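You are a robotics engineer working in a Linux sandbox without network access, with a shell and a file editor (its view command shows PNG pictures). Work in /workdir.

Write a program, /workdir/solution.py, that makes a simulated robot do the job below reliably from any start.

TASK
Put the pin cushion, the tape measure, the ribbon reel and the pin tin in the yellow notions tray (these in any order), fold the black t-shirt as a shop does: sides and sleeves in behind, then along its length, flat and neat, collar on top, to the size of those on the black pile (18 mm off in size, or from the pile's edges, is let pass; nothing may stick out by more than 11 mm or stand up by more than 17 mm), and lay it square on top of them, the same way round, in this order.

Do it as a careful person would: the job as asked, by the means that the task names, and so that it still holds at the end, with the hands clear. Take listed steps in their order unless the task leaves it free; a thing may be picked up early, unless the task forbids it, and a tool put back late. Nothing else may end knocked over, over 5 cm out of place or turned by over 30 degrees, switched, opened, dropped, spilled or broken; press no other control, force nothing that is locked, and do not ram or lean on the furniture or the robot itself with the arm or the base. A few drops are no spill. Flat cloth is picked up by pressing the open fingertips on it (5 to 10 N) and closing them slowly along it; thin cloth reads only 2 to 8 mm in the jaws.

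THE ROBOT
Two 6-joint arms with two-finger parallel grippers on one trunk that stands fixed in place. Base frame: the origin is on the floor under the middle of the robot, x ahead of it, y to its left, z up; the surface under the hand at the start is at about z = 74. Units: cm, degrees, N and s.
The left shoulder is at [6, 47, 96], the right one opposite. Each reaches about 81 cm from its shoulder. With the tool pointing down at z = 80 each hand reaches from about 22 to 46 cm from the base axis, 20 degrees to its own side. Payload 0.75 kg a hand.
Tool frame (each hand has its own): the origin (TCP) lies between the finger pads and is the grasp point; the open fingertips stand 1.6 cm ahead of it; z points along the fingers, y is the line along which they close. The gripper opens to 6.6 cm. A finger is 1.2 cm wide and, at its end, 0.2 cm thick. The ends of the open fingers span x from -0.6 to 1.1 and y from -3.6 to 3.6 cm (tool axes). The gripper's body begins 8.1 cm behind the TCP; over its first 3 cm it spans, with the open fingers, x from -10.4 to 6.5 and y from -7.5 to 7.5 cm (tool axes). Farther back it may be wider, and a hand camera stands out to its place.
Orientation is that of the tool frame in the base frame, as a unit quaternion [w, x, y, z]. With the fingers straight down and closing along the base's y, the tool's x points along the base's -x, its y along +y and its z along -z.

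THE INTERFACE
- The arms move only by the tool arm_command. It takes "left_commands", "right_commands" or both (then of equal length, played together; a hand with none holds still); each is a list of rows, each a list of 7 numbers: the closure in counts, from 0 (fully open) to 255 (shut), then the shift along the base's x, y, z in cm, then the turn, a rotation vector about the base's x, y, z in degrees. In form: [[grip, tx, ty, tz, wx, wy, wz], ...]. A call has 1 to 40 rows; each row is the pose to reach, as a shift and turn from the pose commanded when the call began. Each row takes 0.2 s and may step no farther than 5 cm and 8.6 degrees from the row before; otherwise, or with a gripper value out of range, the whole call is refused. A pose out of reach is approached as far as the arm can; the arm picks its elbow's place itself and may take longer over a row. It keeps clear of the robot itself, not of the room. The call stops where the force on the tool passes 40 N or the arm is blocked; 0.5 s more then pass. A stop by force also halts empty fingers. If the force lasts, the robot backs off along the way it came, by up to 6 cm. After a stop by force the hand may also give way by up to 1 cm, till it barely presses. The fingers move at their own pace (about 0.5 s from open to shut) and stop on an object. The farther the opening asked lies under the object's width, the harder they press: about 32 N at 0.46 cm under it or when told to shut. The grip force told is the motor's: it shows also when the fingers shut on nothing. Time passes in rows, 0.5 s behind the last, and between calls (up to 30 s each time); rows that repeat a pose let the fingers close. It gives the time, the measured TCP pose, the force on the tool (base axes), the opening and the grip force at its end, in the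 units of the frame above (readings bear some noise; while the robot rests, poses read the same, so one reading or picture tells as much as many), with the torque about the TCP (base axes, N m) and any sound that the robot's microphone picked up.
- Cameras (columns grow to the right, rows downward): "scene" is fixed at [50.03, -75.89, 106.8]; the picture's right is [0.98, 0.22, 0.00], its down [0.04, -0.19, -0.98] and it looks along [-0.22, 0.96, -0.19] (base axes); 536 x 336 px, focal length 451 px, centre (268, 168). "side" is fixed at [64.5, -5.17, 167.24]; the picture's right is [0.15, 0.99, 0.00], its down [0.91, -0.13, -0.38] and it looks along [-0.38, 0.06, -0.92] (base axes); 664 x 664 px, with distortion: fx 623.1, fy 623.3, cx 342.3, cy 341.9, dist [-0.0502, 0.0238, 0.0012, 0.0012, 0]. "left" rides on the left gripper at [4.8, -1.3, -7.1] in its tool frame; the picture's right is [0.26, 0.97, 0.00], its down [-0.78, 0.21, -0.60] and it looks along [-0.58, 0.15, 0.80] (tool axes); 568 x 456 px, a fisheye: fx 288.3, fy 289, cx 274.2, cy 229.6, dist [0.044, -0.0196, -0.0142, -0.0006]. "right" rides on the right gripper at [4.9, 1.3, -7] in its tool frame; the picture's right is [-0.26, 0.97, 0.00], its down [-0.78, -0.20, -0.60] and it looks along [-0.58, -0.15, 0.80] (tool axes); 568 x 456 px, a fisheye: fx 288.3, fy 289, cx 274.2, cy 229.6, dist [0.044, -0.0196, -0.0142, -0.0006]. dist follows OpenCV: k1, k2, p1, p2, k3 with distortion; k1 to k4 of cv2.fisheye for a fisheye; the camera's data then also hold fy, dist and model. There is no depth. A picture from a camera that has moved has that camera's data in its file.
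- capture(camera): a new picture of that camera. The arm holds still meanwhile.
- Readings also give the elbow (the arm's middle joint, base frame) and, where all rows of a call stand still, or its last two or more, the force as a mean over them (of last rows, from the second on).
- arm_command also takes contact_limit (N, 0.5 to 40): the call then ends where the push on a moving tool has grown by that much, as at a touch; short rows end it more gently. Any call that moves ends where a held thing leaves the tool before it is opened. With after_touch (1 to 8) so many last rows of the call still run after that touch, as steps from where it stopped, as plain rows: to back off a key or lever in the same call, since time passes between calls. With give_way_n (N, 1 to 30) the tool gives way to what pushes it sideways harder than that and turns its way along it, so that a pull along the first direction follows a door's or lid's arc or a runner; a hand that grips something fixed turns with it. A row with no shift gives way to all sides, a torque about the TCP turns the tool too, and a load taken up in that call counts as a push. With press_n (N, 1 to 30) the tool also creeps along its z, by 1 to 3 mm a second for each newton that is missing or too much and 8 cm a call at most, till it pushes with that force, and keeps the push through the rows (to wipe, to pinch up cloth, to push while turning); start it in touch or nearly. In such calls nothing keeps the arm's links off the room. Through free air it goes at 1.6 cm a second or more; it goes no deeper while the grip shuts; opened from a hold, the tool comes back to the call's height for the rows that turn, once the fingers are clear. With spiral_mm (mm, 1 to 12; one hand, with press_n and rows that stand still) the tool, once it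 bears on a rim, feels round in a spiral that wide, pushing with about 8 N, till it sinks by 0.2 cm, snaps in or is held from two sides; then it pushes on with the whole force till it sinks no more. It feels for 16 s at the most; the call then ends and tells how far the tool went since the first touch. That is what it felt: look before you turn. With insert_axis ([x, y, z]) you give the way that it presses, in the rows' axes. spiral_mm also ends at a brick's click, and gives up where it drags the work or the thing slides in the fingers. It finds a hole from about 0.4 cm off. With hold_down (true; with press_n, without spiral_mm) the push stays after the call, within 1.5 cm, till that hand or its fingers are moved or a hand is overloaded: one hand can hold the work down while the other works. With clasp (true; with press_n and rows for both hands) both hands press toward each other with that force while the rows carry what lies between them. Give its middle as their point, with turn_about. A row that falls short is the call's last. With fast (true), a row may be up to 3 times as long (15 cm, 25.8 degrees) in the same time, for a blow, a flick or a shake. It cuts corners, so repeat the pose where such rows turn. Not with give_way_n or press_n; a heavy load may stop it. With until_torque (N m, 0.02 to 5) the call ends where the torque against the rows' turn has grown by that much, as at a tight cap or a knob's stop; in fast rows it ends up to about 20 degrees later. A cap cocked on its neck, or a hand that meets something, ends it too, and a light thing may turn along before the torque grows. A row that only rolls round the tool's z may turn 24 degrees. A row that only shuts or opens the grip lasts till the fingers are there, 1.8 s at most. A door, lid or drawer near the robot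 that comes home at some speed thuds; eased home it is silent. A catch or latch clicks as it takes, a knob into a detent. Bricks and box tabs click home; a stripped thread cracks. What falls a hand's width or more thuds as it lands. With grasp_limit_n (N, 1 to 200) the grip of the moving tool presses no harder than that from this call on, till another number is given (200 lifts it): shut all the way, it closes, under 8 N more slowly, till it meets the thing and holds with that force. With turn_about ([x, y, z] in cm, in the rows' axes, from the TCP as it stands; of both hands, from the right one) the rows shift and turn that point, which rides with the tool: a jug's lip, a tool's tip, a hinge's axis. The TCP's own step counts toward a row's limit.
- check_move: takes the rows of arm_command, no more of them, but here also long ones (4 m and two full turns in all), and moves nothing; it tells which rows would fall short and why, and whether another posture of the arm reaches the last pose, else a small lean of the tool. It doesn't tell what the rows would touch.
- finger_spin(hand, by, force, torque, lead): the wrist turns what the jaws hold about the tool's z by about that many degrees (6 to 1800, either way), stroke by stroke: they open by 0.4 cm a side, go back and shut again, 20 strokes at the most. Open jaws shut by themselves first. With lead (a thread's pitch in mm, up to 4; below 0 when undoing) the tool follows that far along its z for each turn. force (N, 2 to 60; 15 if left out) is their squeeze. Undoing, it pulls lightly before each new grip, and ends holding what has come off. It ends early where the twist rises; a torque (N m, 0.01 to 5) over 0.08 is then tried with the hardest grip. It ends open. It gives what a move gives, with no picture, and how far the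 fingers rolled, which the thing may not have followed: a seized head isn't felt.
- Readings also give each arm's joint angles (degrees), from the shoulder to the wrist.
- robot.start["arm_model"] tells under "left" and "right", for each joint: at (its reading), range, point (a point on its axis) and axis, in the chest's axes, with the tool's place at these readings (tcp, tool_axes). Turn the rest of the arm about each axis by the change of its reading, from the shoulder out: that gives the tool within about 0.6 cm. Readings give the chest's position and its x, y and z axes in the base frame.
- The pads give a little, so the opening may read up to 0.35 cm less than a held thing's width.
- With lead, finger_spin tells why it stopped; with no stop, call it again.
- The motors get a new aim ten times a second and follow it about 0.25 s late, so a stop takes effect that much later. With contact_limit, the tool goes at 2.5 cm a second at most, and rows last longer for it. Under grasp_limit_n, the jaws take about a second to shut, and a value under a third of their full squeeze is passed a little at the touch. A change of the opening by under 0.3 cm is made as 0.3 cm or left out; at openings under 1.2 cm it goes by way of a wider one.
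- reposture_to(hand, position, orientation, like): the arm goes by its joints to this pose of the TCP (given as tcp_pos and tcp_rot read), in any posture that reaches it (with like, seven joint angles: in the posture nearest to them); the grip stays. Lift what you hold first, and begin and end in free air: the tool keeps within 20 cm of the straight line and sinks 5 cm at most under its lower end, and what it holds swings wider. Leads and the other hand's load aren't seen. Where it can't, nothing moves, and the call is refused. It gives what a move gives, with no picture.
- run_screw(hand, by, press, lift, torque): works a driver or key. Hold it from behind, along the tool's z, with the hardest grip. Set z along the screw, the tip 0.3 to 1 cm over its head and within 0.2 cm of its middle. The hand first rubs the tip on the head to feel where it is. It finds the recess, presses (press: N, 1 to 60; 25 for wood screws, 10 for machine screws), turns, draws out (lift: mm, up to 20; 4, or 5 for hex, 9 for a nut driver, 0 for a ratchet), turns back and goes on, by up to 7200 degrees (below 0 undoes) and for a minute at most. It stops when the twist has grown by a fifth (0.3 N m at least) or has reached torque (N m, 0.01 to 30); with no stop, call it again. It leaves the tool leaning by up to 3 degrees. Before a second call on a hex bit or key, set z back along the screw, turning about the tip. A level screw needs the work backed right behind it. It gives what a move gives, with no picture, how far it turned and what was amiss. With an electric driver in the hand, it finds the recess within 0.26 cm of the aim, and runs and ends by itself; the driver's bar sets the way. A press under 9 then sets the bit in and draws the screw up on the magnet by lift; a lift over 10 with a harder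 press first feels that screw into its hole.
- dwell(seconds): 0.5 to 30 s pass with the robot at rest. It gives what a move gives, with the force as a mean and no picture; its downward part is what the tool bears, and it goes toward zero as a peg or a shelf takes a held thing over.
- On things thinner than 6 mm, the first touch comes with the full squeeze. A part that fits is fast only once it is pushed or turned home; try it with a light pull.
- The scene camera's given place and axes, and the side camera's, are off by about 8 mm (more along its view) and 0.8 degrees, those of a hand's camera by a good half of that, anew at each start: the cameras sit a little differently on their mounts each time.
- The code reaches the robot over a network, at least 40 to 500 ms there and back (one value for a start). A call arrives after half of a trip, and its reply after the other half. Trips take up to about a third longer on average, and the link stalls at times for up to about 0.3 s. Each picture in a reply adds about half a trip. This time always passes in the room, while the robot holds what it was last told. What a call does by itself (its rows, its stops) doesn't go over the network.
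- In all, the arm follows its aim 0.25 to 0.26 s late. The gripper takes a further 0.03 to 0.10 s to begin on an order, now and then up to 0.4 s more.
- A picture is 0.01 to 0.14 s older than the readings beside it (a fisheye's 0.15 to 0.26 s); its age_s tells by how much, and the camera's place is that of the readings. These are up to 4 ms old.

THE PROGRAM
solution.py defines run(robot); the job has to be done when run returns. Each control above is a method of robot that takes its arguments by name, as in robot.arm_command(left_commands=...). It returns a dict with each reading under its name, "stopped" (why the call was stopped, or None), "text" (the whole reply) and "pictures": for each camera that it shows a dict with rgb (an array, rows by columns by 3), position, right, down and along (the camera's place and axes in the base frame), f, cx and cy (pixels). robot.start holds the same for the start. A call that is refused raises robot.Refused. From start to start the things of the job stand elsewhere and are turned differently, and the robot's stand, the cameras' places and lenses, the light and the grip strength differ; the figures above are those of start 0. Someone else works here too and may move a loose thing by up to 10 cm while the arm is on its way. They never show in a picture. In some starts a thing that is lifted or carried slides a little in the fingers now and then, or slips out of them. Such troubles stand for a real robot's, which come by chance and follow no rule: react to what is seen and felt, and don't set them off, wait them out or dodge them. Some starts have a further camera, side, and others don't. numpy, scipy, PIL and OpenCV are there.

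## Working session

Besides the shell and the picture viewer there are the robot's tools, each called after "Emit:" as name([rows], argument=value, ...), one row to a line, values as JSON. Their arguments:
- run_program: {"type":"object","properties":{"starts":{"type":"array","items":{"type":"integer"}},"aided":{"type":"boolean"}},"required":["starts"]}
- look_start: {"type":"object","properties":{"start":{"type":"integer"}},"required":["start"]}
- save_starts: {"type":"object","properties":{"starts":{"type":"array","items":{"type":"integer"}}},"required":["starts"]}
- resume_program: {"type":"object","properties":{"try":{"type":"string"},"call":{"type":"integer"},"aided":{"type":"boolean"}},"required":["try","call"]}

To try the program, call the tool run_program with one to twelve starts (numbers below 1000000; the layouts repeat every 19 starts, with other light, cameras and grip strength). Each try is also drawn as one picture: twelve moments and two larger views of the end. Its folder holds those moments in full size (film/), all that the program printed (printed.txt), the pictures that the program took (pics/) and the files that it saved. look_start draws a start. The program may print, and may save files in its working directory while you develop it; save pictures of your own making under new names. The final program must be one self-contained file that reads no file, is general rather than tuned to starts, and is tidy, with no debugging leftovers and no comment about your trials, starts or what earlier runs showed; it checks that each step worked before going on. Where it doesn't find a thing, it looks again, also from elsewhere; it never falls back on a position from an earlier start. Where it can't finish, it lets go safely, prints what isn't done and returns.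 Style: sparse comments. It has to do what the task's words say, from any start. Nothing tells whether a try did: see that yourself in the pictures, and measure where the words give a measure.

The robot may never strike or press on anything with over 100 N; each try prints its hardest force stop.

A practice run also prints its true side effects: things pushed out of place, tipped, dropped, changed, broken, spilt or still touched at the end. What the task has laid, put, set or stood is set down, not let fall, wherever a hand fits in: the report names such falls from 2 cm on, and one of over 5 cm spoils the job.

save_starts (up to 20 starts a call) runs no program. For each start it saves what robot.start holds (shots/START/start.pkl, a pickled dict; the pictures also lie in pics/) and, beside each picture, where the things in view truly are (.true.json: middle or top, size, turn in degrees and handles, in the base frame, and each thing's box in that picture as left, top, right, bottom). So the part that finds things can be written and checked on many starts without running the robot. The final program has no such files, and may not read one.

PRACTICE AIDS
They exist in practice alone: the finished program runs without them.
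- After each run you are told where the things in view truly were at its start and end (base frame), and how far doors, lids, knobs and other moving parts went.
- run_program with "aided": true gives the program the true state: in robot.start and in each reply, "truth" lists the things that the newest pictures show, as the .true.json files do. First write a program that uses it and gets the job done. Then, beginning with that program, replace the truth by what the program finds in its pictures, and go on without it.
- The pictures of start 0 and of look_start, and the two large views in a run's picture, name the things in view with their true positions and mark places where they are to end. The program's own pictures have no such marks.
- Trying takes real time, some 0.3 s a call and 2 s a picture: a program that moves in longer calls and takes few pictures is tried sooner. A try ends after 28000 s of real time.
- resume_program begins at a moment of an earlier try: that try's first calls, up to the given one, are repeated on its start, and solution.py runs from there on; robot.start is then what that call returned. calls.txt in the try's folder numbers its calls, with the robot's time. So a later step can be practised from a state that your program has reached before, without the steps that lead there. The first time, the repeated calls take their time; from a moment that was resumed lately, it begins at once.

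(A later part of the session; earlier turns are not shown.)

```bash
cd /workdir; cat dev/a_motion.py dev/d_a_pile.py
```

```text
"""Clears the notions into their tray, folds the black t-shirt and lays it on the pile.

Poses are those of the fingertips, in the base frame, in cm and degrees.
"""
from itertools import combinations, product

import cv2
import numpy as np
from scipy import ndimage
from scipy.optimize import least_squares
from scipy.spatial.transform import Rotation as Rot

HANDS = ("left", "right")
SIDE = {"left": 1.0, "right": -1.0}
SHOULDER = {h: np.array([6.0, 47.0 * SIDE[h], 96.0]) for h in HANDS}
UPPER_ARM, FOREARM, HAND, TIP, JAWS = 30.58, 30.0, 20.0, 1.6, 6.6
SOFTNESS = np.array([0, 0.025, 0.009, 0.1, 0.04, 0])
FRICTION = np.array([0.05, 0.8, 0.35, 0.2, 0.2, 0.1])
OPEN, SHUT = 0.0, 255.0
STILL = (None, None, None)
TABLE = 74.0
UP = np.array([0.0, 0.0, 1.0])
DOWN = Rot.from_matrix(np.diag([-1.0, 1.0, -1.0]))


class Trouble(Exception):
    """A step that could not be done."""


# ---------------------------------------------------------------- geometry

def norm(v):
    return float(np.linalg.norm(v))


def unit(v):
    return np.asarray(v, float) / (norm(v) + 1e-12)


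def heading(v):
    return float(np.degrees(np.arctan2(v[1], v[0])))


def along(angle):
    return np.stack([np.cos(np.radians(angle)), np.sin(np.radians(angle))], -1)


def turned(points, angle):
    c, s = along(angle)
    return np.asarray(points, float) @ np.array([[c, s], [-s, c]])


def wrap(angle, period=360.0):
    return (angle + period / 2) % period - period / 2


def at(xy, z):
    return np.array([xy[0], xy[1], z], float)


def other(hand):
    return HANDS[1 - HANDS.index(hand)]


def radial(hand, p):
    return heading(np.asarray(p)[:2] - SHOULDER[hand][:2])


def distance(hand, p):
    return norm(np.asarray(p)[:2] - SHOULDER[hand][:2])


def swing(toward, tilt):
    c, s = along(toward)
    return Rot.from_rotvec(np.radians(tilt) * np.array([s, -c, 0.0]))


def tool(yaw=0.0, tilt=0.0, toward=None):
    """Fingers down and closing across the heading yaw, then swung by tilt toward a heading."""
    return swing(yaw if toward is None else toward, tilt) * Rot.from_euler("z", yaw, degrees=True) * DOWN


def counts(width):
    return float(np.clip(SHUT * (1 - width / JAWS), OPEN, SHUT))


# ---------------------------------------------------------------- arms

class Posture:
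    """The arm's joints for a fingertip pose; spare is the reach left over."""

    def __init__(self, hand, tip, rot):
        x, y, z = rot.as_matrix().T
        shoulder, wrist = SHOULDER[hand], tip - (HAND + TIP) * z
        w = wrist - shoulder
        r, d = np.hypot(w[0], w[1]), norm(w)
        lowest = np.radians(81.0)
        if np.arctan2(r, w[2]) > lowest:
            spare = FOREARM - np.hypot(max(r - UPPER_ARM * np.sin(lowest), 0.0), w[2] - UPPER_ARM * np.cos(lowest))
        else:
            spare = UPPER_ARM + FOREARM - d
        self.spare = min(spare, d - 14.0)
        cos = min((UPPER_ARM ** 2 + d * d - FOREARM ** 2) / (2 * UPPER_ARM * d), 1.0)
        upper = np.arctan2(r, w[2]) - np.arccos(cos)
        out, side = np.array([w[0], w[1], 0.0]) / r, np.array([-w[1], w[0], 0.0]) / r
        elbow = shoulder + UPPER_ARM * (np.sin(upper) * out + np.cos(upper) * UP)
        fore = unit(wrist - elbow)
        under = fore[2] * out - (fore @ out) * UP
        twist = np.arctan2(z @ side, z @ under)
        hinge = np.cos(twist) * side - np.sin(twist) * under
        roll = np.arctan2(hinge @ x, hinge @ y)
        bend = np.arccos(fore[2]) - upper
        self.angles = np.degrees([np.arctan2(w[1], w[0]), upper, bend, twist, np.arccos(np.clip(fore @ z, -1, 1)), roll])
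        self.axes = np.array([UP, side, side, fore, hinge, z])
        self.pivots = np.array([shoulder, shoulder, elbow, wrist, wrist, wrist])
        self.tip, self.rot = tip, rot

    def lack(self, margin=1.2):
        """How far the pose lies outside what the arm does with ease."""
        twist, pitch, roll = self.angles[3:]
        beyond = max(18 - pitch, pitch - 119, 0) + max(abs(twist) - 100, 0) + max(abs(roll) - 165, 0)
        return max(margin - self.spare, 0) + 0.3 * beyond

    def response(self, point):
        """Turn and shift of a point of the hand for one degree of each joint."""
        return np.radians(self.axes.T), np.radians(np.cross(self.axes, point - self.pivots).T)

    def changed(self, by):
        """The fingertip pose after small changes of the joints."""
        turn, shift = self.response(self.tip)
        return self.tip + shift @ by, Rot.from_rotvec(turn @ by) * self.rot

    def sag(self):
        """How far the soft joints give under the hand's weight."""
        lever = self.tip - self.rot.apply([0, 0, 14.0]) - self.pivots
        return SOFTNESS * (np.cross(lever, -UP) * self.axes).sum(1)


def leaning(hand, tip, rot, margin=1.2):
    """The orientation rot, swung toward or away from the shoulder no more than the reach demands."""
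    toward = radial(hand, tip)
    best, least = rot, np.inf
    for tilt in sorted(np.arange(-60.0, 100.0, 1.5), key=abs):
        swung = swing(toward, tilt) * rot
        lack = Posture(hand, tip, swung).lack(margin)
        if lack == 0:
            return swung
        if lack < least:
            best, least = swung, lack
    return best


def between(start, goal, step, turn):
    """Evenly spaced rows from start (left out) to goal, within the given shift and turn."""
    n, turns = 1, {}
    for h, (p, r, _) in goal.items():
        turns[h] = (r * start[h][1].inv()).as_rotvec()
        shift = norm(p - start[h][0]) + TIP * norm(turns[h])
        n = max(n, int(np.ceil(shift / step)), int(np.ceil(np.degrees(norm(turns[h])) / turn)))
    return [{h: (p + s * (goal[h][0] - p), Rot.from_rotvec(s * turns[h]) * r, g + s * (goal[h][2] - g))
             for h, (p, r, g) in start.items()} for s in np.arange(1, n) / n] + [goal]


class Arms:
    """Moves the fingertips through waypoints, allowing for the joints' offsets, sag and friction."""

    def __init__(self, robot):
        self.robot = robot
        self.reply = robot.start
        self.offsets = {h: np.zeros(6) for h in HANDS}
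        self.grip = {h: OPEN for h in HANDS}
        self.aim, self.sent, self.lead, self.unsure = {}, {}, {}, set()
        for h in HANDS:
            self.take_over(h)

    def take_over(self, hand):
        """Goes on from where the hand has got to."""
        posture = Posture(hand, *self.reading(hand))
        self.aim[hand], self.sent[hand] = posture.changed(self.offsets[hand]), posture.changed(-posture.sag())
        self.lead[hand] = np.zeros(6)
        self.unsure.add(hand)

    def pin_down(self, hand):
        """After a move through free air, what the hand misses by tells the pose that was really commanded."""
        tip, rot = Posture(hand, *self.reading(hand)).changed(self.offsets[hand])
        (aim, aim_rot), (sent, sent_rot) = self.aim[hand], self.sent[hand]
        self.sent[hand] = sent + tip - aim, rot * aim_rot.inv() * sent_rot
        self.unsure.remove(hand)

    def reading(self, hand):
        w, x, y, z = self.reply[hand + "_tcp_rot"]
        rot = Rot.from_quat([x, y, z, w])
        return np.array(self.reply[hand + "_tcp_pos"], float) + rot.apply([0, 0, TIP]), rot

    def tip(self, hand):
        return Posture(hand, *self.reading(hand)).changed(self.offsets[hand])[0]

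    def width(self, hand):
        return float(self.reply[hand + "_gripper_width"])

    def force(self, hand):
        return np.array(self.reply[hand + "_force"], float)

    def move(self, paths, step=4.2, turn=7.5, rest=0, **options):
        """paths: per hand, waypoints (tip, rot, grip), where None keeps the value before. True if all were reached."""
        pace = 3 if options.get("fast") else 1
        rows = [{h: (*self.aim[h], self.grip[h]) for h in paths}]
        for i in range(max(map(len, paths.values()))):
            goal = {}
            for h, path in paths.items():
                point = path[i] if i < len(path) else STILL
                p, r, g = (old if new is None else new for new, old in zip(point, rows[-1][h]))
                p = np.asarray(p, float)
                goal[h] = (p, r if point[0] is None and point[1] is None else leaning(h, p, r), g)
            for row in between(rows[-1], goal, step, turn):
                if row is not goal:
                    row = {h: (p, leaning(h, p, r, 0.6), g) for h, (p, r, g) in row.items()}
                rows += between(rows[-1], row, 4.6 * pace, 8.0 * pace)
        sent = [{h: (*self.sent[h], self.grip[h]) for h in paths}]
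        angles = {h: Posture(h, *self.aim[h]).angles for h in paths}
        for row in rows[1:] + rest * rows[-1:]:
            command = {}
            for h, (p, r, g) in row.items():
                posture = Posture(h, p, r)
                self.lead[h] = np.clip(self.lead[h] + wrap(posture.angles - angles[h]) / 0.3, -1, 1)
                angles[h], self.aim[h] = posture.angles, (p, r)
                command[h] = (*posture.changed(FRICTION * self.lead[h] - posture.sag() - self.offsets[h]), g)
            sent += between(sent[-1], command, 4.95 * pace, 8.55 * pace)
        done = all(self.play(sent[first:first + 40], options) for first in range(1, len(sent), 40))
        for h in paths:
            if not done:
                self.take_over(h)
            elif h in self.unsure and self.aim[h][0][2] > TABLE + 9 and norm(self.aim[h][0] - rows[0][h][0]) > 4:
                self.pin_down(h)
        return done

    def play(self, rows, options):
        commands = {}
        for h in rows[0]:
            p0, r0 = self.sent[h]
            tcp0 = p0 - r0.apply([0, 0, TIP])
            commands[h + "_commands"] = [
                np.r_[g, p - r.apply([0, 0, TIP]) - tcp0, (r * r0.inv()).as_rotvec(degrees=True)].tolist()
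                for p, r, g in (row[h] for row in rows)]
        self.reply = self.robot.arm_command(**commands, **options)
        done = not self.reply["stopped"] and "out of reach" not in self.reply["text"]
        for h, (p, r, self.grip[h]) in rows[-1].items():
            tip, rot = self.reading(h)
            self.sent[h] = p, r
            done &= norm(tip - p) < 4.5 and (rot * r.inv()).magnitude() < np.radians(11)
        return done

    def go(self, hand, tip=None, rot=None, grip=None, **options):
        return self.move({hand: [(tip, rot, grip)]}, **options)

    def reach(self, hand, tip, rot=None, grip=None, within=0.35):
        """Goes to a place and makes up for what is left of the way."""
        done = self.go(hand, tip, rot, grip, step=3.0)
        miss = tip - self.tip(hand)
        if done and norm(miss) > within:
            done = self.go(hand, tip + np.clip(miss, -1, 1))
        return done

    def rest(self, hand):
        """Lifts the open hand and brings it to its own side, by the joints if the straight way is barred."""
        tip, rot = np.array([34.0, 32 * SIDE[hand], 104.0]), tool()
        lifted = at(self.aim[hand][0], max(self.aim[hand][0][2], TABLE + 16))
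        if not self.move({hand: [(lifted, None, None), (tip, rot, OPEN)]}):
            self.reply = self.robot.reposture_to(
                hand=hand, position=(tip + TIP * UP).tolist(), orientation=np.roll(rot.as_quat(), 1).tolist(),
                like=list(self.robot.start[hand + "_joint angles"]))
            self.take_over(hand)

    def withdraw(self):
        """Sets down whatever the hands hold and takes them clear."""
        for h in HANDS:
            if self.grip[h] == SHUT:
                if self.width(h) > 0.04:
                    self.go(h, at(self.aim[h][0], TABLE + 1), contact_limit=10)
                self.go(h, grip=OPEN)
        for h in sorted(HANDS, key=lambda h: -self.aim[h][0][2]):
            self.rest(h)


# ---------------------------------------------------------------- the pile

SLAB, RIM, GYRATION = 2.07, 1.2, 10.2
SQUARE = np.array([[1, 1], [1, -1], [-1, -1], [-1, 1]])


def outline(chart, mask):
    contour = max(cv2.findContours(mask.astype(np.uint8), cv2.RETR_EXTERNAL, cv2.CHAIN_APPROX_NONE)[0], key=len)
    return chart.xy[contour[:, 0, 1], contour[:, 0, 0]]


def long_axis(points):
    return heading(np.linalg.eigh(np.cov(points.T))[1][:, -1])


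def fit_rectangle(layers, pose, size, give):
    """Pose (x, y, heading) and size of the rectangle that the nearest of each point's layers lies on."""
    def misses(v):
        off = off_square(layers, v[:2], v[2], v[3:] / 2).min(0)
        return np.r_[np.sign(off) * np.sqrt(np.log1p((off / 0.5) ** 2)), (v[3:] - size) / give]

    v = least_squares(misses, np.r_[pose, size], max_nfev=40).x
    return v[:3], v[3:]


def pushed(pose, size, face, lever, slant, travel, opening=JAWS):
    """The pile's pose, and the fingers' place and heading, after a push that far right of a face's middle."""
    half = np.where(face % 2, size[1], size[0]) / 2 + RIM
    turn = np.degrees(travel * (lever * np.cos(np.radians(slant)) - half * np.sin(np.radians(slant))) / GYRATION ** 2)
    way = pose[..., 2] + 90 * face + turn
    middle = pose[..., :2] + (travel * np.sinc(turn / 360))[..., None] * along(way + slant - turn / 2)
    lever = np.clip(lever, opening / 2 - 7.9, 7.9 - opening / 2)
    fingers = middle - half[..., None] * along(way) - lever[..., None] * along(way + 90)
    return np.concatenate([middle, (pose[..., 2] + turn)[..., None]], -1), fingers, way


def strain(hand, fingers, way):
    """The price of a push in a heading: some where the fingers have to lean, much where they cannot get to."""
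    offset = fingers - SHOULDER[hand][:2]
    reach = np.linalg.norm(offset, axis=-1)
    limit = 61.5 + np.clip(4.5 + 13 * (offset * along(way)).sum(-1) / reach, 0, 4.5)
    return 0.12 * np.maximum(reach - 59.5, 0) + 0.4 * np.maximum(np.maximum(reach - limit, 29.5 - fingers[..., 0]), 0) ** 2


class Pile:
    """The pile is beyond the left hand's reach, so it is slid to where both hands can lay the shirt on it, and back."""

    def __init__(self, arms, eyes, near, pose):
        self.arms, self.eyes, self.near = arms, eyes, near
        self.pose, self.size, self.height = np.array(pose, float), np.array([22.6, 20.2]), 3 * SLAB
        self.home, self.beside, self.overhang = None, None, 0.0

    def corners(self):
        return self.pose[:2] + turned(SQUARE * self.size / 2, self.pose[2])

    def sight(self):
        """From a picture from above: the pile's outline and its print, and a function that places such points at a height."""
        yaw = radial("right", self.pose) - 10
        picture, = self.eyes.look({"right": (at(self.pose[:2] - 7 * along(yaw), TABLE + 37), tool(yaw, -6))})
        chart = Chart.around(self.pose, 32, 0.2)
        colour, seen = picture.top(chart, TABLE)
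        seen &= chart.x > self.near + 0.5
        if self.beside:
            seen &= off_square(chart.xy, *self.beside, np.array([14, 12.5])) > 1.5
        blobs = chart.blobs(chart.grown(chart.grown(ndimage.binary_fill_holes(dark(colour) | ~seen) & seen, -1.5), 1.5), 150)
        if not blobs:
            raise Trouble("the pile is not to be seen")
        blob = min(blobs, key=lambda b: norm(chart.xy[b].mean(0) - self.pose[:2]))
        edge = outline(chart, blob)
        foot, high = picture.place[:2], picture.place[2] - TABLE
        return (edge[chart.sample(chart.grown(seen, -1.0), edge) > 0.5], chart.xy[chart.grown(blob, -1.5) & seen & ~dark(colour)],
                lambda points, z: foot + (points - foot) * (1 - z / high))

    def measure(self):
        """Fits the pile's box to its outline; returns the middle of the print on top."""
        for _ in range(3):
            before = self.pose
            edge, patch, raised = self.sight()
            layers = np.array([raised(edge, z) for z in (1.0, self.height / 2, self.height - 0.8)])
            middle, _, yaw = cv2.minAreaRect(layers[1].astype(np.float32))
            axis = before[2] + wrap(long_axis(patch) - before[2], 180) if len(patch) > 200 else before[2]
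            guess = np.r_[middle, axis + wrap(yaw - axis, 90)]
            self.pose, size = fit_rectangle(layers, guess, self.size + self.overhang, 0.4 if self.home is None else 0.02)
            self.size = size - self.overhang
            if norm(self.pose[:2] - before[:2]) < 4:
                break
        return raised(patch, self.height).mean(0) if len(patch) > 200 else None

    def find(self):
        """Measures the pile where it stands; the print lies toward the fold, away from the collar."""
        patch = self.measure()
        if patch is not None and (patch - self.pose[:2]) @ along(self.pose[2]) > 0:
            self.pose[2] = wrap(self.pose[2] + 180)
        self.home = self.pose.copy()

    def options(self, poses, pushes, goal):
        """For each pose and push: the pose that it leads to, its price, and the hand that makes it."""
        face, lever, slant, travel = pushes.T
        strains = np.zeros((2, len(poses), len(pushes)))
        for share in (0, 0.5, 1):
            ends, fingers, way = pushed(poses[:, None], self.size, face, lever, slant, share * travel)
            strains = np.maximum(strains, [strain(h, fingers - 2 * (share == 0) * along(way), way) for h in HANDS])
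        astray = (ends[..., 0] < min(self.near + 14, goal[0] - 2)) | (ends[..., 1] > max(goal[1], self.pose[1]) + 3)
        astray |= ends[..., 1] < min(goal[1], self.pose[1]) - 5
        price = 1 + (0.015 + 0.0005 * abs(slant)) * travel + ((ends[..., 2] - poses[:, 2:]) / 100) ** 2 + strains.min(0)
        price += 0.06 * np.maximum(ends[..., 0] - goal[0] - 5, 0) + 50 * astray
        return ends, price, 1 - strains[::-1].argmin(0)

    def plan(self, goal, leeway):
        """The first push (hand, face, lever, slant, travel) on the cheapest way to a pose; None if no push is worth making."""
        def left_over(poses):
            return 1.5 * ((wrap(poses - goal) / leeway) ** 2).sum(-1)

        cell = leeway / 2
        travels = cell[0] * np.array([1, 2, 3, 4.5, 6, 8, 10.5, 14])
        pushes = np.array(list(product(range(4), np.linspace(-6.9, 6.9, 7), (-14, 0, 14), travels)))
        pushes = pushes[abs(pushed(np.zeros(3), self.size, *pushes.T)[0][:, 2]) < 75]
        poses, costs, firsts = self.pose[None], np.zeros(1), np.zeros((1, 0))
        best, least, visited = None, left_over(self.pose), []
        for depth in range(9):
            ends, price, hands = self.options(poses, pushes, goal)
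            firsts = np.repeat(firsts, len(pushes), 0) if depth else np.c_[hands[0], pushes]
            poses, costs = ends.reshape(-1, 3), (costs[:, None] + price).ravel()
            total = costs + left_over(poses)
            if total.min() < least:
                best, least = firsts[total.argmin()], total.min()
            keep = np.flatnonzero((costs + 1 < least) & (costs < costs.min() + 4))
            keep = keep[np.argsort(costs[keep])]
            cells, cheapest = np.unique(np.round(wrap(poses[keep] - goal) / cell) @ [1, 1e3, 1e6], return_index=True)
            keep = keep[cheapest[~np.isin(cells, visited)]]
            keep, visited = keep[np.argsort(total[keep])[:2500]], np.r_[visited, cells]
            if not len(keep):
                break
            poses, costs, firsts = poses[keep], costs[keep], firsts[keep]
        return None if best is None else (HANDS[int(best[0])], *best[1:])

    def push(self, hand, face, lever, slant, travel):
        """Pushes with the flanks of both open fingers, tips below the lowest shirt's rim, which also keeps the shirts in line."""
        arms = self.arms
        opening = JAWS
        for _ in range(2):
            ends, fingers, ways = pushed(self.pose, self.size, face, lever, slant, np.linspace(0, travel, 9), opening)
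            fingers, ways = np.vstack([fingers[0] - 3 * along(ways[0]), fingers]), np.r_[ways[0], ways]
            flip = 180 * (abs(wrap(ways[5] - radial(hand, fingers[5]))) > 110)
            rots = [leaning(hand, at(xy, TABLE), tool(way + flip, 17, way)) for xy, way in zip(fingers, ways)]
            slopes = np.abs([rot.as_matrix()[2, :2] for rot in rots])
            opening = min(opening, 0.45 / (slopes[:, 1].max() + 1e-6))
        path = [(at(xy, TABLE + 0.2 + slope @ [0.9, opening / 2]), rot, counts(opening)) for xy, rot, slope in zip(fingers, rots, slopes)]
        start, rot, _ = path[0]
        if arms.move({hand: [(at(start, TABLE + 18), rot, counts(opening)), (start + 3 * UP, rot, None), path[0]]}):
            arms.move({hand: path[1:]}, step=1.4, turn=4, rest=1)
        got = int(np.linalg.norm(fingers - arms.tip(hand)[:2], axis=1).argmin())
        self.last = arms.tip(hand), ways[got], opening
        end = arms.aim[hand][0] - at(2.5 * along(ways[got]), -0.3)
        arms.move({hand: [(end, None, None), (at(end, TABLE + 17), None, None)]})
        if hand == "left":
            arms.rest(hand)
        self.pose = ends[max(got - 1, 0)]
        self.measure()

    def slide(self, goal, leeway):
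        """Pushes the pile to a pose; returns how many times the leeway is left."""
        for _ in range(14):
            push = self.plan(goal, leeway)
            if push is None:
                break
            self.push(*push)
        return norm(wrap(self.pose - goal) / leeway)

    def fetch(self):
        """Brings the pile before the robot, turned so that the shirt can be laid on it away from the robot."""
        self.find()
        if self.slide(np.array([max(self.near + 16, 45), -14.5, -146]), np.array([3, 2.5, 11])) > 2.2:
            raise Trouble("the pile could not be slid within reach")

    def put_back(self):
        if self.home is not None:
            self.measure()
            self.slide(self.home, np.array([4, 4, 16]))
            if self.slide(self.home, np.array([0.9, 0.9, 3.5])) > 5:
                raise Trouble("the pile could not be slid back to its place")
            self.home = None
```

```bash
cd /workdir; cat dev/d_spread.py; cat dev/b_vision.py
```

```text
# ---------------------------------------------------------------- spreading the shirt out

LENGTH, HALF = 48.5, 17.2
SHAPE = np.array([[-1.3, 0], [-1, 3], [0, 5.2], [-5.5, 17.5], [-9, 24.5], [-18.5, 21.5], [-19.5, HALF], [-LENGTH, HALF]])


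class Spreader(Cloth):
    """Works the shirt from any heap to lying flat, face down, with its hem toward the robot."""

    def trail(self, hand):
        """Lets the shirt hang from one hand, then draws it out over the table, so that its lowest point trails last."""
        s, free, arms = SIDE[hand], other(hand), self.arms
        x = max(self.near + 15, 38)
        top = np.array([x, s * (47 - np.sqrt(70 ** 2 - (x - 6) ** 2)), 132])
        end = np.array([x - 8, top[1] + 57 * s, 91])
        self.bear({hand: [(arms.aim[hand][0] + 8 * UP, None, None), (top, tool(radial(hand, top), 60), None), STILL, STILL,
                          (end, tool(radial(hand, end), 15), None)],
                   free: [(arms.aim[free][0] + 8 * UP, None, OPEN), ((x - 10, -38 * s, 104), tool(), None), STILL, STILL,
                          ((x - 5, -5 * s, 104), tool(), None)]}, [hand], rest=2)
        return unit(top[:2] - end[:2])

    def take_lowest(self, hand, way):
        watch = self.arms.aim[hand]
        for depth in (1.5, 2.5, 4):
            if self.silhouette([self.eyes.picture(hand)]):
                log("LOWEST", hand, self.extreme(way))
                side_shot(self.arms)
                if self.pinch({hand: self.corner(self.extreme(way), depth)}):
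                    return
                self.let_go([hand])
                self.arms.go(hand, *watch, OPEN, rest=2)
            else:
                self.arms.go(hand, watch[0] - at(3 * depth * way, -4), rest=2)
        raise Slip("the shirt's lowest point could not be pinched")

    def chain(self, hand):
        """From one hold, the hands take the lowest point in turn, till they have two corners far apart."""
        for _ in range(3):
            self.take_lowest(other(hand), self.trail(hand))
            span, hand = norm(self.arms.tip("left") - self.arms.tip("right")) + 2, other(hand)
            log("SPAN", span)
            if span > 47:
                break
        self.stretch(span, self.near + 3.5, 35)
        self.lays = 0

    def side_by_side(self, span, yaws, toward, points, shift=0.0, **options):
        """Moves both hands, span apart, through points (x, z, tilt)."""
        self.bear({h: [((x, s * span / 2 + shift, z), tool(yaws[h], tilt, -toward * s), None) for x, z, tilt in points]
                   for h, s in SIDE.items()}, **options)

    def raise_both(self, z):
        self.bear({h: [(at(self.arms.aim[h][0], z), None, None)] for h in HANDS})

    def stretch(self, span, end, drop, shift=0.0):
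        """Hangs the shirt between the hands and lays it down toward the robot."""
        end = max(end, 26.5)
        far = min(end + drop + 3, 75 - 0.45 * abs(shift))
        self.raise_both(92)
        self.side_by_side(span, {"left": -50, "right": 50}, 50,
                          [(48, TABLE + drop + 8, 40), (far, TABLE + drop + 4, 50), (end, TABLE + 2, 10)], shift)
        self.let_go(HANDS)

    def span(self, grasped):
        """How far apart the hands can hold what they have just taken from the table."""
        if not grasped:
            self.let_go(HANDS)
            raise Slip("a corner of the shirt could not be pinched")
        return norm(self.arms.aim["left"][0] - self.arms.aim["right"][0]) + 0.6

    def neighbours(self):
        """If the shirt lies folded along a diagonal: two corners next to each other, and the hand that gets the far one."""
        tips = {h: self.extreme([-0.4, s]) for h, s in SIDE.items()}
        fold = Frame((tips["left"] + tips["right"]) / 2, heading(tips["left"] - tips["right"]) - 90)
        far = self.extreme(along(fold.yaw))
        ahead, left = fold.local(far)
        log("diagonal?", tips, ahead, left)
        hand = "left" if left > 0 else "right"
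        if norm(tips["left"] - tips["right"]) > 46 and 19 < ahead < 39 and abs(left) < 22 and distance(hand, far) < 73:
            return {**tips, hand: far}, hand

    def lay_by_neighbours(self, tips, hand):
        """Two sleeves leave the hem far off; the nearer pair of a sleeve and a hem corner leaves it at that hand's side."""
        span = self.span(self.pinch({h: self.corner(tip) for h, tip in tips.items()}))
        if span > 41:
            self.stretch(span, self.near - 1.5, 38)
        else:
            self.stretch(span, max(self.near + 3.5, 31.5), 36, -8 * SIDE[hand])

    def hem(self):
        """Frame in the middle of the hem, heading out of the shirt, and half its length, if the hem lies open."""
        found = []
        for out in range(0, 360, 15):
            left, right = self.extreme(along(out + 45)), self.extreme(along(out - 45))
            edge, half = Frame((left + right) / 2, heading(left - right) - 90), norm(left - right) / 2
            if abs(half - HALF) < 1.8 and max(left[0], right[0]) > self.near + 1.5:
                missing = 1 - self.covered(edge, (-15, -1.5), (2 - half, half - 2))
                beside = sum(self.covered(edge, (-15, -1.5), side) for side in ((half + 2.5, half + 6), (-half - 6, -half - 2.5)))
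                beyond = self.covered(edge, (1.5, 4), (-half, half))
                if missing < 0.06 and beside < 0.1 and beyond < 0.1:
                    found.append((abs(half - HALF) + 10 * (missing + beside + beyond), edge, half))
        log("hem?", [(f[0], f[1].origin, f[1].yaw, f[2]) for f in found[:1] + found[-1:]])
        return min(found, key=lambda f: f[0])[1:] if found else None

    def use_hem(self, edge, half):
        """Lays the shirt by its hem if both corners can be had; else brings them nearer, or takes one of them."""
        ends = [(edge.place(0, s * half), edge.yaw - 135 * s) for s in (1, -1)]
        corners = min((dict(zip(HANDS, pair)) for pair in (ends, ends[::-1])),
                      key=lambda pair: sum(distance(h, pair[h][0]) ** 2 for h in HANDS))
        reach = {h: distance(h, corners[h][0]) for h in HANDS}
        if all(reach[h] < 68.5 and corners[h][0][0] > max(self.near + 1, 24.5, 0.6 * reach[h] - 11) for h in HANDS):
            self.lay_by_hem(corners)
        elif abs(wrap(edge.yaw)) < 40:
            self.shove(edge, Frame((min(edge.origin[0] - 2, 59), 0), 0), -9, 11)
        else:
            hand = max(HANDS, key=lambda h: corners[h][0][0])
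            self.lays += 9 * (not self.pinch({hand: self.corner(corners[hand][0])}))

    def lay_by_hem(self, corners):
        """Hangs the shirt from the corners of its hem and draws it down toward the robot in one sweep."""
        line = heading(corners["left"][0] - corners["right"][0])
        rots = {h: level_tool(h, corners[h][0], line) for h in HANDS}
        span = self.span(self.pegs({h: (*corners[h], rots[h]) for h in HANDS}))
        yaws = {h: np.copysign(90, wrap(yaw_of(rots[h]) + 90 - line)) for h in HANDS}
        self.raise_both(88)
        self.side_by_side(span, yaws, 22, [(48, 125, 60)])
        self.side_by_side(span, yaws, 22, [(71, 124, 80), (69, 116, 72), (50, 97, 45), (30, 77, 10), (24.5, 75.3, 0)], step=4.6, turn=8)
        self.lay_down(HANDS, 180, 1.5)

    def fit_shape(self):
        """Frame between the collar's tips of a shirt that lies flat, collar away; None if it does not."""
        sheet = Chart(-75, 25, -45, 45, 0.3)
        polygon = (np.vstack([SHAPE, SHAPE[::-1] * [1, -1]]) - sheet.origin)[:, ::-1] / sheet.cell
        inside = cv2.fillPoly(np.zeros(sheet.x.shape, np.uint8), [np.round(polygon).astype(np.int32)], 1)
        depth = sheet.cell * (ndimage.distance_transform_edt(inside) - ndimage.distance_transform_edt(1 - inside))
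        edge = outline(self.chart, self.mask)
        edge = edge[(edge[:, 0] > self.near + 1.5) & (self.chart.sample(self.chart.grown(self.seen, -1.0), edge) > 0.5)]
        if self.chart.area(self.mask) < 900:
            return None

        def misses(pose):
            return sheet.sample(depth, Frame(pose, pose[2]).local(edge))

        start = [edge[:, 0].max(), self.chart.y[self.mask].mean(), 0]
        pose = least_squares(misses, start, loss="cauchy", x_scale=[1, 1, 2], max_nfev=40).x
        frame = Frame(pose, pose[2])
        body = np.abs(frame.local(edge)[:, 1]) < HALF + 2
        log("flat?", pose, np.percentile(np.abs(misses(pose)[body]), [50, 90, 100]), self.chart.area(self.print))
        if np.percentile(np.abs(misses(pose)[body]), 90) < 2 and abs(frame.yaw) < 20:
            return frame

    def take_any(self):
        """Pinches a tip within reach: the one farthest from the shirt's middle, and the next time the one farthest ahead."""
        middle = self.chart.xy[self.mask].mean(0)
        hand = "right" if middle[1] < 3 else "left"
        self.arms.rest(other(hand))
        self.silhouette(self.pictures + [self.eyes.look_at(hand, middle, 38, -10 * SIDE[hand])])
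        edge = outline(self.chart, self.mask)
        score = edge[:, 0] if self.takes % 2 else np.linalg.norm(edge - middle, axis=1)
        score = score - 5 * np.maximum(np.linalg.norm(edge - SHOULDER[hand][:2], axis=1) - 68, 0)
        score -= 5 * np.maximum(max(self.near, 25) + 2 - edge[:, 0], 0)
        self.takes += 1
        for depth in (1.5, 4, 7):
            if self.pinch({hand: self.corner(edge[score.argmax()], depth)}):
                return
            self.let_go([hand])

    def advance(self):
        """One step toward the flat lay, chosen by how the shirt lies; returns its frame once it is flat and face down."""
        for hand in HANDS:
            if self.holds(hand):
                return self.chain(hand)
        self.survey()
        side_shot(self.arms)
        frame = self.fit_shape()
        if frame and self.chart.area(self.print) < 10:
            return frame
        self.lays += 1
        if frame:
            # Face up: with the hands on each other's sides of the shirt, the next lay comes out face down.
            self.pinch({"right": (frame.place(max(self.near + 4, 31) - frame.origin[0], 11), 70)})
        elif self.lays < 7 and (hem := self.hem()):
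            self.use_hem(*hem)
        elif self.lays < 3 and (pair := self.neighbours()):
            self.lay_by_neighbours(*pair)
        else:
            self.take_any()


# ---------------------------------------------------------------- cameras

class Chart:
    """A grid over a part of the table, indexed [x, y]."""

    def __init__(self, x0, x1, y0, y1, cell):
        self.origin, self.cell = np.array([x0, y0], float), cell
        self.xy = np.stack(np.meshgrid(np.arange(x0, x1, cell), np.arange(y0, y1, cell), indexing="ij"), -1)
        self.x, self.y = self.xy[..., 0], self.xy[..., 1]

    @classmethod
    def around(cls, p, half, cell):
        return cls(p[0] - half, p[0] + half, p[1] - half, p[1] + half, cell)

    def disc(self, radius):
        n = int(round(radius / self.cell))
        return (np.hypot(*np.mgrid[-n:n + 1, -n:n + 1]) <= n + 0.3).astype(np.uint8)

    def grown(self, mask, by):
        change = cv2.dilate if by > 0 else cv2.erode
        return change(mask.astype(np.uint8), self.disc(abs(by))) > 0

    def area(self, mask):
        return float(mask.sum()) * self.cell ** 2

    def blobs(self, mask, least):
        """The connected parts of a mask with their holes filled, largest first."""
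        labels, count = ndimage.label(mask)
        sizes = np.bincount(labels.ravel(), minlength=count + 1)[1:] * self.cell ** 2
        return [ndimage.binary_fill_holes(labels == i + 1) for i in np.argsort(-sizes) if sizes[i] >= least]

    def box(self, mask):
        """Middle, heading of the longer side, length and width of the smallest rectangle round a mask."""
        middle, (a, b), angle = cv2.minAreaRect(self.xy[mask].astype(np.float32))
        return np.array(middle), wrap(angle + 90 * (b > a), 180), max(a, b) + self.cell, min(a, b) + self.cell

    def sample(self, image, points):
        index = (np.asarray(points, float) - self.origin) / self.cell
        return ndimage.map_coordinates(image.astype(float), np.moveaxis(index, -1, 0), order=1, mode="nearest")


class Picture:
    """A picture from a hand's fisheye camera."""

    def __init__(self, data, hand, tip, rot):
        self.hand, self.rgb = hand, np.ascontiguousarray(data["rgb"])
        self.focal, self.centre = np.array([data["f"], data["fy"]]), np.array([data["cx"], data["cy"]]) - 0.5
        self.lens = np.r_[np.asarray(data["dist"])[::-1], 1.0]
        self.read_place = np.array(data["position"], float)
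        self.read_axes = np.array([data["right"], data["down"], data["along"]], float)
        turn, shift = Posture(hand, tip, rot).response(self.read_place)
        mount = rot.as_matrix()
        self.turn, self.shift = np.hstack([turn, np.radians(mount), 0 * mount]), np.hstack([shift, 0 * mount, mount])

    def correct(self, errors):
        """errors: six joint offsets, then the turn and the shift of the camera on its mount."""
        self.place = self.read_place + self.shift @ errors
        self.axes = Rot.from_rotvec(self.turn @ errors).apply(self.read_axes)

    def prepare(self, errors, clear):
        self.correct(errors)
        self.clear, self.white = clear, np.ones(3, np.float32)
        colour, seen = self.top(Chart(32, 80, -80, 45, 1.5), TABLE)
        colour = colour[seen & (colour.min(-1) > 0.55 * colour.max(-1))]
        if len(colour):
            bright = colour.sum(1)
            self.white = np.median(colour[bright >= 0.7 * np.percentile(bright, 90)], axis=0)
        return self

    def pixels(self, points):
        p = (points - self.place) @ self.axes.T
        r = np.hypot(p[..., 0], p[..., 1]) + 1e-9
        angle = np.arctan2(r, p[..., 2])
        scale = np.where(angle < 1.25, angle * np.polyval(self.lens, angle ** 2), 9.0) / r
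        return p[..., :2] * scale[..., None] * self.focal + self.centre

    def rays(self, pixels):
        p = (pixels - self.centre) / self.focal
        angle = r = np.hypot(p[:, 0], p[:, 1]) + 1e-9
        for _ in range(12):
            angle = r / np.polyval(self.lens, angle ** 2)
        return np.c_[p * (np.sin(angle) / r)[:, None], np.cos(angle)]

    def top(self, chart, z):
        """The view from above of the plane at height z: colours relative to the table's, and what is in sight."""
        uv = self.pixels(np.dstack([chart.xy, np.full(chart.x.shape, z)])).astype(np.float32)
        colour = cv2.remap(self.rgb, uv, None, cv2.INTER_LINEAR).astype(np.float32) / self.white
        return colour, cv2.remap(self.clear, uv, None, cv2.INTER_NEAREST) > 0


def matched_rays(pictures, clear):
    """Pairs of pictures and the rays, in camera axes, of features that both show."""
    sift, features = cv2.SIFT_create(600, contrastThreshold=0.02), []
    for p in pictures:
        points, codes = sift.detectAndCompute(cv2.cvtColor(p.rgb, cv2.COLOR_RGB2GRAY), clear[p.hand])
        if len(points) > 5:
            codes = np.sqrt(codes / codes.sum(1, keepdims=True))
            features.append((pictures.index(p), p.rays(np.array([k.pt for k in points])), codes))
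    pairs, rays = [], []
    for (i, rays_i, codes_i), (j, rays_j, codes_j) in combinations(features, 2):
        if norm(pictures[i].read_place - pictures[j].read_place) > 4:
            gap = np.sqrt(np.maximum(2 - 2 * codes_i @ codes_j.T, 0))
            best = gap.argmin(1)
            first, second = np.partition(gap, 1, axis=1)[:, :2].T
            for k in np.flatnonzero((first < 0.75 * second) & (gap.argmin(0)[best] == np.arange(len(best)))):
                pairs.append((i, j))
                rays.append((rays_i[k], rays_j[best[k]]))
    return np.array(pairs, int).reshape(-1, 2), np.array(rays).reshape(-1, 2, 3)


def fit_errors(pictures, clear):
    """The errors of joints and camera mounts that make matched rays meet, and how many then do."""
    pairs, rays = matched_rays(pictures, clear)
    spread = np.tile([0.5, 0.4, 0.6, 2, 2, 2, 0.4, 0.4, 0.4, 0.3, 0.3, 0.3], 2)

    def misses(errors):
        for p in pictures:
            p.correct(errors.reshape(2, 12)[HANDS.index(p.hand)])
        places, axes = np.array([p.place for p in pictures]), np.array([p.axes for p in pictures])
        a, b = np.einsum("nki,nkij->knj", rays, axes[pairs])
        base = places[pairs[:, 0]] - places[pairs[:, 1]]
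        na, nb = np.cross(base, a), np.cross(base, b)
        return pictures[0].focal[0] * (na * b).sum(1) / np.sqrt((na * na + nb * nb).sum(1))

    def cost(errors, scale):
        miss = misses(errors) / scale
        return np.r_[0.7 * np.sign(miss) * np.sqrt(np.log1p(miss ** 2)), errors / spread]

    errors = np.zeros(24)
    for scale in (8, 4, 2, 1, 0.6):
        errors = least_squares(cost, errors, args=(scale,), max_nfev=6).x
    return dict(zip(HANDS, errors.reshape(2, 12))), int((np.abs(misses(errors)) < 1).sum())


class Eyes:
    """Takes pictures with the hands' cameras, which it first calibrates together with the arms."""

    TOUR = [((38, 52, 104), 10, -5, 10), ((46, 40, 96), -50, 15, 20), ((40, 30, 108), 20, -15, 20),
            ((45, 22, 100), 60, -10, 60), ((30, 18, 94), -20, 25, -20), ((40, 20, 93), -100, 0, 0),
            ((44, 18, 97), -60, -12, -60), ((33, 14, 112), -15, 0, 0)]

    def __init__(self, arms):
        self.arms = arms

    def shot(self, hand):
        return Picture(self.arms.robot.capture(camera=hand)["pictures"][hand], hand, *self.arms.reading(hand))

    def calibrate(self):
        pictures = []
        for lift in (0, 5):
            for (x, y, z), yaw, tilt, toward in self.TOUR:
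                self.arms.move({h: [((x, s * y, z + lift), tool(s * yaw, tilt, s * toward), OPEN)]
                                for h, s in SIDE.items()}, rest=3)
                pictures += [self.shot(h) for h in HANDS]
            self.clear = {h: self.past_fingers([p.rgb for p in pictures if p.hand == h]) for h in HANDS}
            self.errors, matches = fit_errors(pictures, self.clear)
            if matches > 250:
                break
        self.arms.offsets = {h: self.errors[h][:6] for h in HANDS}
        return [p.prepare(self.errors[p.hand], self.clear[p.hand]) for p in pictures]

    @staticmethod
    def past_fingers(images):
        """The pixels that the open fingers and the lens's rim leave free: those are dark in all pictures."""
        grey = [cv2.GaussianBlur(image.max(2), (0, 0), 1.2) for image in images]
        brightest = np.max([g / np.percentile(g, 90) for g in grey], axis=0)
        blind = cv2.dilate((brightest < 0.55).astype(np.uint8), np.ones((9, 9)))
        blind[[0, 1, -2, -1], :] = blind[:, [0, 1, -2, -1]] = 1
        return 1 - blind

    def picture(self, hand):
        return self.shot(hand).prepare(self.errors[hand], self.clear[hand])

    def look(self, poses):
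        """Brings the open hands to poses {hand: (tip, rot)} and takes a picture with each."""
        self.arms.move({h: [(p, r, OPEN)] for h, (p, r) in poses.items()}, rest=2)
        return [self.picture(h) for h in poses]

    def look_at(self, hand, xy, height, yaw):
        """A picture from a camera about that high over the table, with xy between the fingers."""
        return self.look({hand: (at(xy - 0.1 * height * along(yaw), TABLE + height - 9), tool(yaw))})[0]


def shade(colour):
    return colour.mean(-1)


def pale(colour):
    return (shade(colour) > 0.6) & (colour.min(-1) > 0.75 * colour.max(-1))


def dark(colour):
    return (shade(colour) < 0.56) & (colour.max(-1) - colour.min(-1) < 0.17)


def votes(pictures, chart, z, test):
    """For each cell, the share of the pictures that see it in which it passes the test, and their number."""
    views = [p.top(chart, z) for p in pictures]
    count = np.sum([seen for _, seen in views], axis=0)
    return np.sum([test(colour) & seen for colour, seen in views], axis=0) / np.maximum(count, 1), count


def table_edges(pictures):
    """x of the table's near edge and y of its left end."""
    chart = Chart(14, 80, -45, 56, 0.25)
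    share, count = votes(pictures, chart, TABLE, lambda colour: ~dark(colour))
    top, seen = (share > 0.6) & (count > 0), count > 0
    middle = np.abs(chart.y[0]) < 40
    rows = top[:, middle].sum(1) / np.maximum(seen[:, middle].sum(1), 1)
    off = np.flatnonzero((rows < 0.3) & (chart.x[:, 0] < 42))
    near = chart.x[off[-1] + 1, 0] if len(off) else chart.x[0, 0]
    deep = chart.x[:, 0] > near + 4
    columns = top[deep].sum(0) / np.maximum(seen[deep].sum(0), 1)
    off = np.flatnonzero((columns < 0.4) & (chart.y[0] > 30))
    return near, chart.y[0, off[0] if len(off) else -1]
```

```bash
cd /workdir; ls runs/036_start8 runs/036_start8/film; ls runs/036_start8/pics | tail -40; sed -n '/#24[0-9] /,/#28[0-9] /p' runs/036_start8/log.txt | cut -c1-330 | head -90
```

```text
runs/036_start8:
calib.pkl
calls.txt
film
film.png
log.txt
moves.pkl
pics
printed.txt
shots.pkl
solution.py
state.pkl

runs/036_start8/film:
00_327s.png
01_346s.png
02_365s.png
03_407s.png
04_453s.png
05_474s.png
06_503s.png
07_510s.png
08_547s.png
09_608s.png
10_640s.png
11_662s.png
315_side.json
315_side.png
316_scene.json
316_scene.png
321_right.json
321_right.png
326_right.json
326_right.png
332_right.json
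332_right.png
334_right.json
334_right.png
339_right.json
339_right.png
345_right.json
345_right.png
350_right.json
350_right.png
355_right.json
355_right.png
361_right.json
361_right.png
365_left.json
365_left.png
375_left.json
375_left.png
379_left.json
379_left.png
381_left.json
381_left.png
383_left.json
383_left.png
385_left.json
385_left.png
387_left.json
387_left.png
390_side.json
390_side.png
391_scene.json
391_scene.png
[ 164] #240 t=450.2 r 18 to [55.7, -28.4, 74.5] tilt 16 err [-0.1, 0.1, 0.4] F [0, 0, 1] w 6.59   
[ 169] #241 t=453.2 r 12 to [53.2, -22.7, 74.5] tilt 16 err [0.1, -0.3, 0.4] F [-4, -3, 2] w 6.59   
[ 171] #242 t=455.1 r 6 to [54.6, -24.8, 91.0] tilt 16 err [0.1, -0.1, 0.2] F [0, 1, 0] w 6.59   
[ 174] #243 t=458.6 r 15 to [39.2, -18.4, 111.0] tilt 4 err [-0.0, 0.1, 0.2] F [-4, -3, -4] w 6.59   
[ 175] #244 pic right {'own_corners': [[54.9, 13.6, 74.4], [56.5, 20.2, 74.2], [45.4, 14.7, 75.6], [43.3, 20.2, 75.3]], 'neck': [55.6, 17.0, 74.2], 'lies_open': 0.26, 'top_z': 77.7}
[ 175] PILE [45.66, -15.07, -149.41] [22.23, 19.96] [53.28, -23.02, 74.86, 122.95, 6.6] [[45.1, -15.1, 213.0], [45.4, -14.7, 214.0], [46.5, -14.1, 208.0]]
[ 176] #245 t=460.8 l 7 to [36.0, 14.0, 112.0] tilt 0 err [-0.0, -0.1, -0.3] F [-2, 3, -3] w 6.51   
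[ 176] #245 t=460.8 r 7 to [36.0, -14.0, 112.0] tilt 0 err [0.0, 0.0, 0.3] F [-1, 0, -1] w 6.59   
[ 178] #246 pic left {'own_corners': [[54.9, 13.6, 74.4], [56.5, 20.2, 74.2], [45.4, 14.7, 75.6], [43.3, 20.2, 75.3]], 'neck': [55.6, 17.0, 74.2], 'lies_open': 0.26, 'top_z': 77.7}
[ 179] #247 pic right {'own_corners': [[54.9, 13.6, 74.4], [56.5, 20.2, 74.2], [45.4, 14.7, 75.6], [43.3, 20.2, 75.3]], 'neck': [55.6, 17.0, 74.2], 'lies_open': 0.26, 'top_z': 77.7}
[ 179] BUNDLE [45.22, 16.11] -0.27 24.35 20.48 10.26
[ 180] #248 pic side {'own_corners': [[54.9, 13.6, 74.4], [56.5, 20.2, 74.2], [45.4, 14.7, 75.6], [43.3, 20.2, 75.3]], 'neck': [55.6, 17.0, 74.2], 'lies_open': 0.26, 'top_z': 77.7}
[ 186] #249 t=464.9 l 16 to [34.2, 23.8, 75.1] tilt 13 err [0.0, 0.2, -0.1] F [-2, 2, 3] w 3.1   
[ 186] #249 t=464.9 r 16 to [34.2, 8.5, 74.8] tilt 34 err [0.0, 0.0, 0.5] F [-2, -3, 2] w 3.1   
[ 196] #250 t=466.5 l 5 to [35.1, 23.8, 74.4] tilt 13 err [0.2, -0.3, 0.3] F [-4, 2, 12] w 0.22 {'grasp_limit_n': 200}  
[ 196] #250 t=466.5 r 5 to [35.1, 8.5, 74.1] tilt 34 err [-0.2, 0.7, 1.3] F [-2, -4, 8] w 0.62 {'grasp_limit_n': 200}  
[ 243] #251 t=474.3 l 36 to [26.5, -17.5, 105.7] tilt 43 err [0.1, -0.0, -0.1] F [-2, 7, -3] w 0.19   
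[ 243] #251 t=474.3 r 36 to [34.2, -30.7, 105.7] tilt 24 err [-0.1, 0.1, 0.4] F [3, 1, 0] w 0.51   
[ 244] #252 pic scene {'own_corners': [[34.4, -31.9, 83.4], [29.6, -12.0, 82.4], [28.9, -18.5, 84.7], [30.0, -23.8, 91.9]], 'neck': [30.3, -26.1, 81.7], 'lies_open': 0.12, 'top_z': 107.0}
[ 272] #253 t=478.6 l 18 to [48.1, -4.7, 82.0] tilt 24 err [-0.2, -0.1, -0.0] F [-3, 5, 0] w 0.19   
[ 272] #253 t=478.6 r 18 to [55.9, -17.9, 82.0] tilt 24 err [-0.1, 0.2, 0.6] F [-7, -4, 2] w 0.54   
[ 290] #254 t=481.6 l 7 to [51.2, -2.9, 89.0] tilt 26 err [-0.1, 0.0, -0.5] F [6, -7, 0] w 2.4   
[ 290] #254 t=481.6 r 7 to [58.9, -16.1, 89.0] tilt 26 err [-0.0, 0.3, -0.0] F [1, 0, -1] w 2.43   
[ 293] #255 t=484.6 l 12 to [34.0, 32.0, 104.0] tilt 0 err [0.0, 0.1, 0.1] F [2, 0, 1] w 6.56   
[ 296] #256 t=488.4 r 16 to [39.5, -18.4, 111.0] tilt 4 err [0.0, 0.0, 0.2] F [-4, -4, -3] w 6.59   
[ 297] #257 pic right {'own_corners': [[40.7, -30.8, 78.3], [31.9, -11.6, 77.5], [33.1, -15.8, 78.8], [41.5, -16.7, 81.8]], 'neck': [35.4, -23.2, 76.7], 'lies_open': 0.31, 'top_z': 83.4}
[ 297] ONPILE [-1.09, 0.0] -3.96 [24.03, 24.47] 1.44 [-2.2, -0.99]
[ 299] #258 pic side {'own_corners': [[40.7, -30.8, 78.3], [31.9, -11.6, 77.5], [33.1, -15.8, 78.8], [41.5, -16.7, 81.8]], 'neck': [35.4, -23.2, 76.7], 'lies_open': 0.31, 'top_z': 83.4}
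[ 299] #259 pic scene {'own_corners': [[40.7, -30.8, 78.3], [31.9, -11.6, 77.5], [33.1, -15.8, 78.8], [41.5, -16.7, 81.8]], 'neck': [35.4, -23.2, 76.7], 'lies_open': 0.31, 'top_z': 83.4}
[ 308] #260 t=492.7 r 17 to [45.7, -15.1, 88.2] tilt 0 err [-0.1, 0.0, 0.1] F [0, 0, -2] w 6.59   
[ 340] #261 t=500.3 r 35 to [42.2, -17.1, 86.0] tilt 0 err [-0.0, -0.0, 0.2] F [0, 1, -1] w 4.97   
[ 344] #262 t=502.7 r 9 to [39.5, -18.4, 111.0] tilt 4 err [0.1, 0.2, 0.2] F [-4, -3, -3] w 6.37   
[ 346] #263 pic right {'own_corners': [[40.8, -30.9, 78.3], [31.9, -11.7, 77.5], [33.1, -15.8, 78.8], [41.5, -16.6, 81.6]], 'neck': [35.6, -23.1, 76.6], 'lies_open': 0.32, 'top_z': 83.3}
[ 346] ONPILE [-1.14, -0.0] -3.96 [23.71, 24.42] 1.68 [-2.27, -0.9]
[ 347] #264 pic side {'own_corners': [[40.8, -30.9, 78.3], [31.9, -11.7, 77.5], [33.1, -15.8, 78.8], [41.5, -16.6, 81.6]], 'neck': [35.6, -23.1, 76.6], 'lies_open': 0.32, 'top_z': 83.3}
[ 347] #265 pic scene {'own_corners': [[40.8, -30.9, 78.3], [31.9, -11.7, 77.5], [33.1, -15.8, 78.8], [41.5, -16.6, 81.6]], 'neck': [35.6, -23.1, 76.6], 'lies_open': 0.32, 'top_z': 83.3}
[ 356] #266 t=507.0 r 17 to [45.7, -15.1, 88.2] tilt 0 err [-0.2, 0.0, 0.1] F [0, 0, -2] w 6.37   
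[ 360] #267 t=509.2 r 8 to [39.5, -18.4, 111.0] tilt 4 err [-0.0, -0.0, 0.2] F [-3, -4, -3] w 6.37   
[ 361] #268 pic right {'own_corners': [[40.8, -30.9, 78.3], [31.9, -11.7, 77.5], [33.1, -15.8, 78.8], [41.6, -16.5, 81.7]], 'neck': [35.6, -23.1, 76.6], 'lies_open': 0.32, 'top_z': 83.3}
[ 361] ONPILE [-0.99, 0.03] -3.62 [23.84, 24.42] 1.63 [-1.94, -0.92]
[ 362] #269 pic side {'own_corners': [[40.8, -30.9, 78.3], [31.9, -11.7, 77.5], [33.1, -15.8, 78.8], [41.6, -16.5, 81.7]], 'neck': [35.6, -23.1, 76.6], 'lies_open': 0.32, 'top_z': 83.3}
[ 363] #270 pic scene {'own_corners': [[40.8, -30.9, 78.3], [31.9, -11.7, 77.5], [33.1, -15.8, 78.8], [41.6, -16.5, 81.7]], 'neck': [35.6, -23.1, 76.6], 'lies_open': 0.32, 'top_z': 83.3}
[ 371] #271 t=513.5 r 17 to [45.7, -15.1, 88.2] tilt 0 err [-0.1, 0.1, 0.1] F [1, 0, -1] w 6.37   
[ 374] #272 t=515.7 r 8 to [39.5, -18.4, 111.0] tilt 4 err [-0.1, 0.1, 0.2] F [-4, -3, -3] w 6.37   
[ 375] #273 pic right {'own_corners': [[40.9, -30.9, 78.4], [31.9, -11.7, 77.5], [33.1, -15.8, 78.8], [41.7, -16.5, 81.7]], 'neck': [35.7, -23.1, 76.6], 'lies_open': 0.32, 'top_z': 83.3}
[ 375] ONPILE [-0.95, 0.06] -3.07 [23.81, 24.4] 1.59 [-1.82, -0.95]
[ 377] #274 pic side {'own_corners': [[40.9, -30.9, 78.4], [31.9, -11.7, 77.5], [33.1, -15.8, 78.8], [41.7, -16.5, 81.7]], 'neck': [35.7, -23.1, 76.6], 'lies_open': 0.32, 'top_z': 83.3}
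[ 377] #275 pic scene {'own_corners': [[40.9, -30.9, 78.4], [31.9, -11.7, 77.5], [33.1, -15.8, 78.8], [41.7, -16.5, 81.7]], 'neck': [35.7, -23.1, 76.6], 'lies_open': 0.32, 'top_z': 83.3}
[ 385] #276 t=520.1 r 17 to [45.7, -15.1, 88.2] tilt 0 err [-0.1, 0.0, 0.1] F [-1, 0, -2] w 6.37   
[ 387] #277 t=521.0 l 2 to [34.0, 32.0, 104.0] tilt 0 err [-0.2, 0.3, 0.1] F [1, -1, 0] w 6.56   
[ 389] #278 t=523.2 r 8 to [34.0, -32.0, 104.0] tilt 0 err [0.1, 0.1, 0.5] F [4, 1, 1] w 6.37   
[ 390] #279 t=525.2 r 7 to [39.5, -18.4, 111.0] tilt 4 err [0.1, 0.2, 0.1] F [-5, -3, -3] w 6.37   
[ 392] #280 pic right {'own_corners': [[40.9, -30.9, 78.3], [31.9, -11.7, 77.5], [33.1, -15.8, 78.8], [41.7, -16.4, 81.7]], 'neck': [35.8, -23.1, 76.6], 'lies_open': 0.32, 'top_z': 83.3}
```

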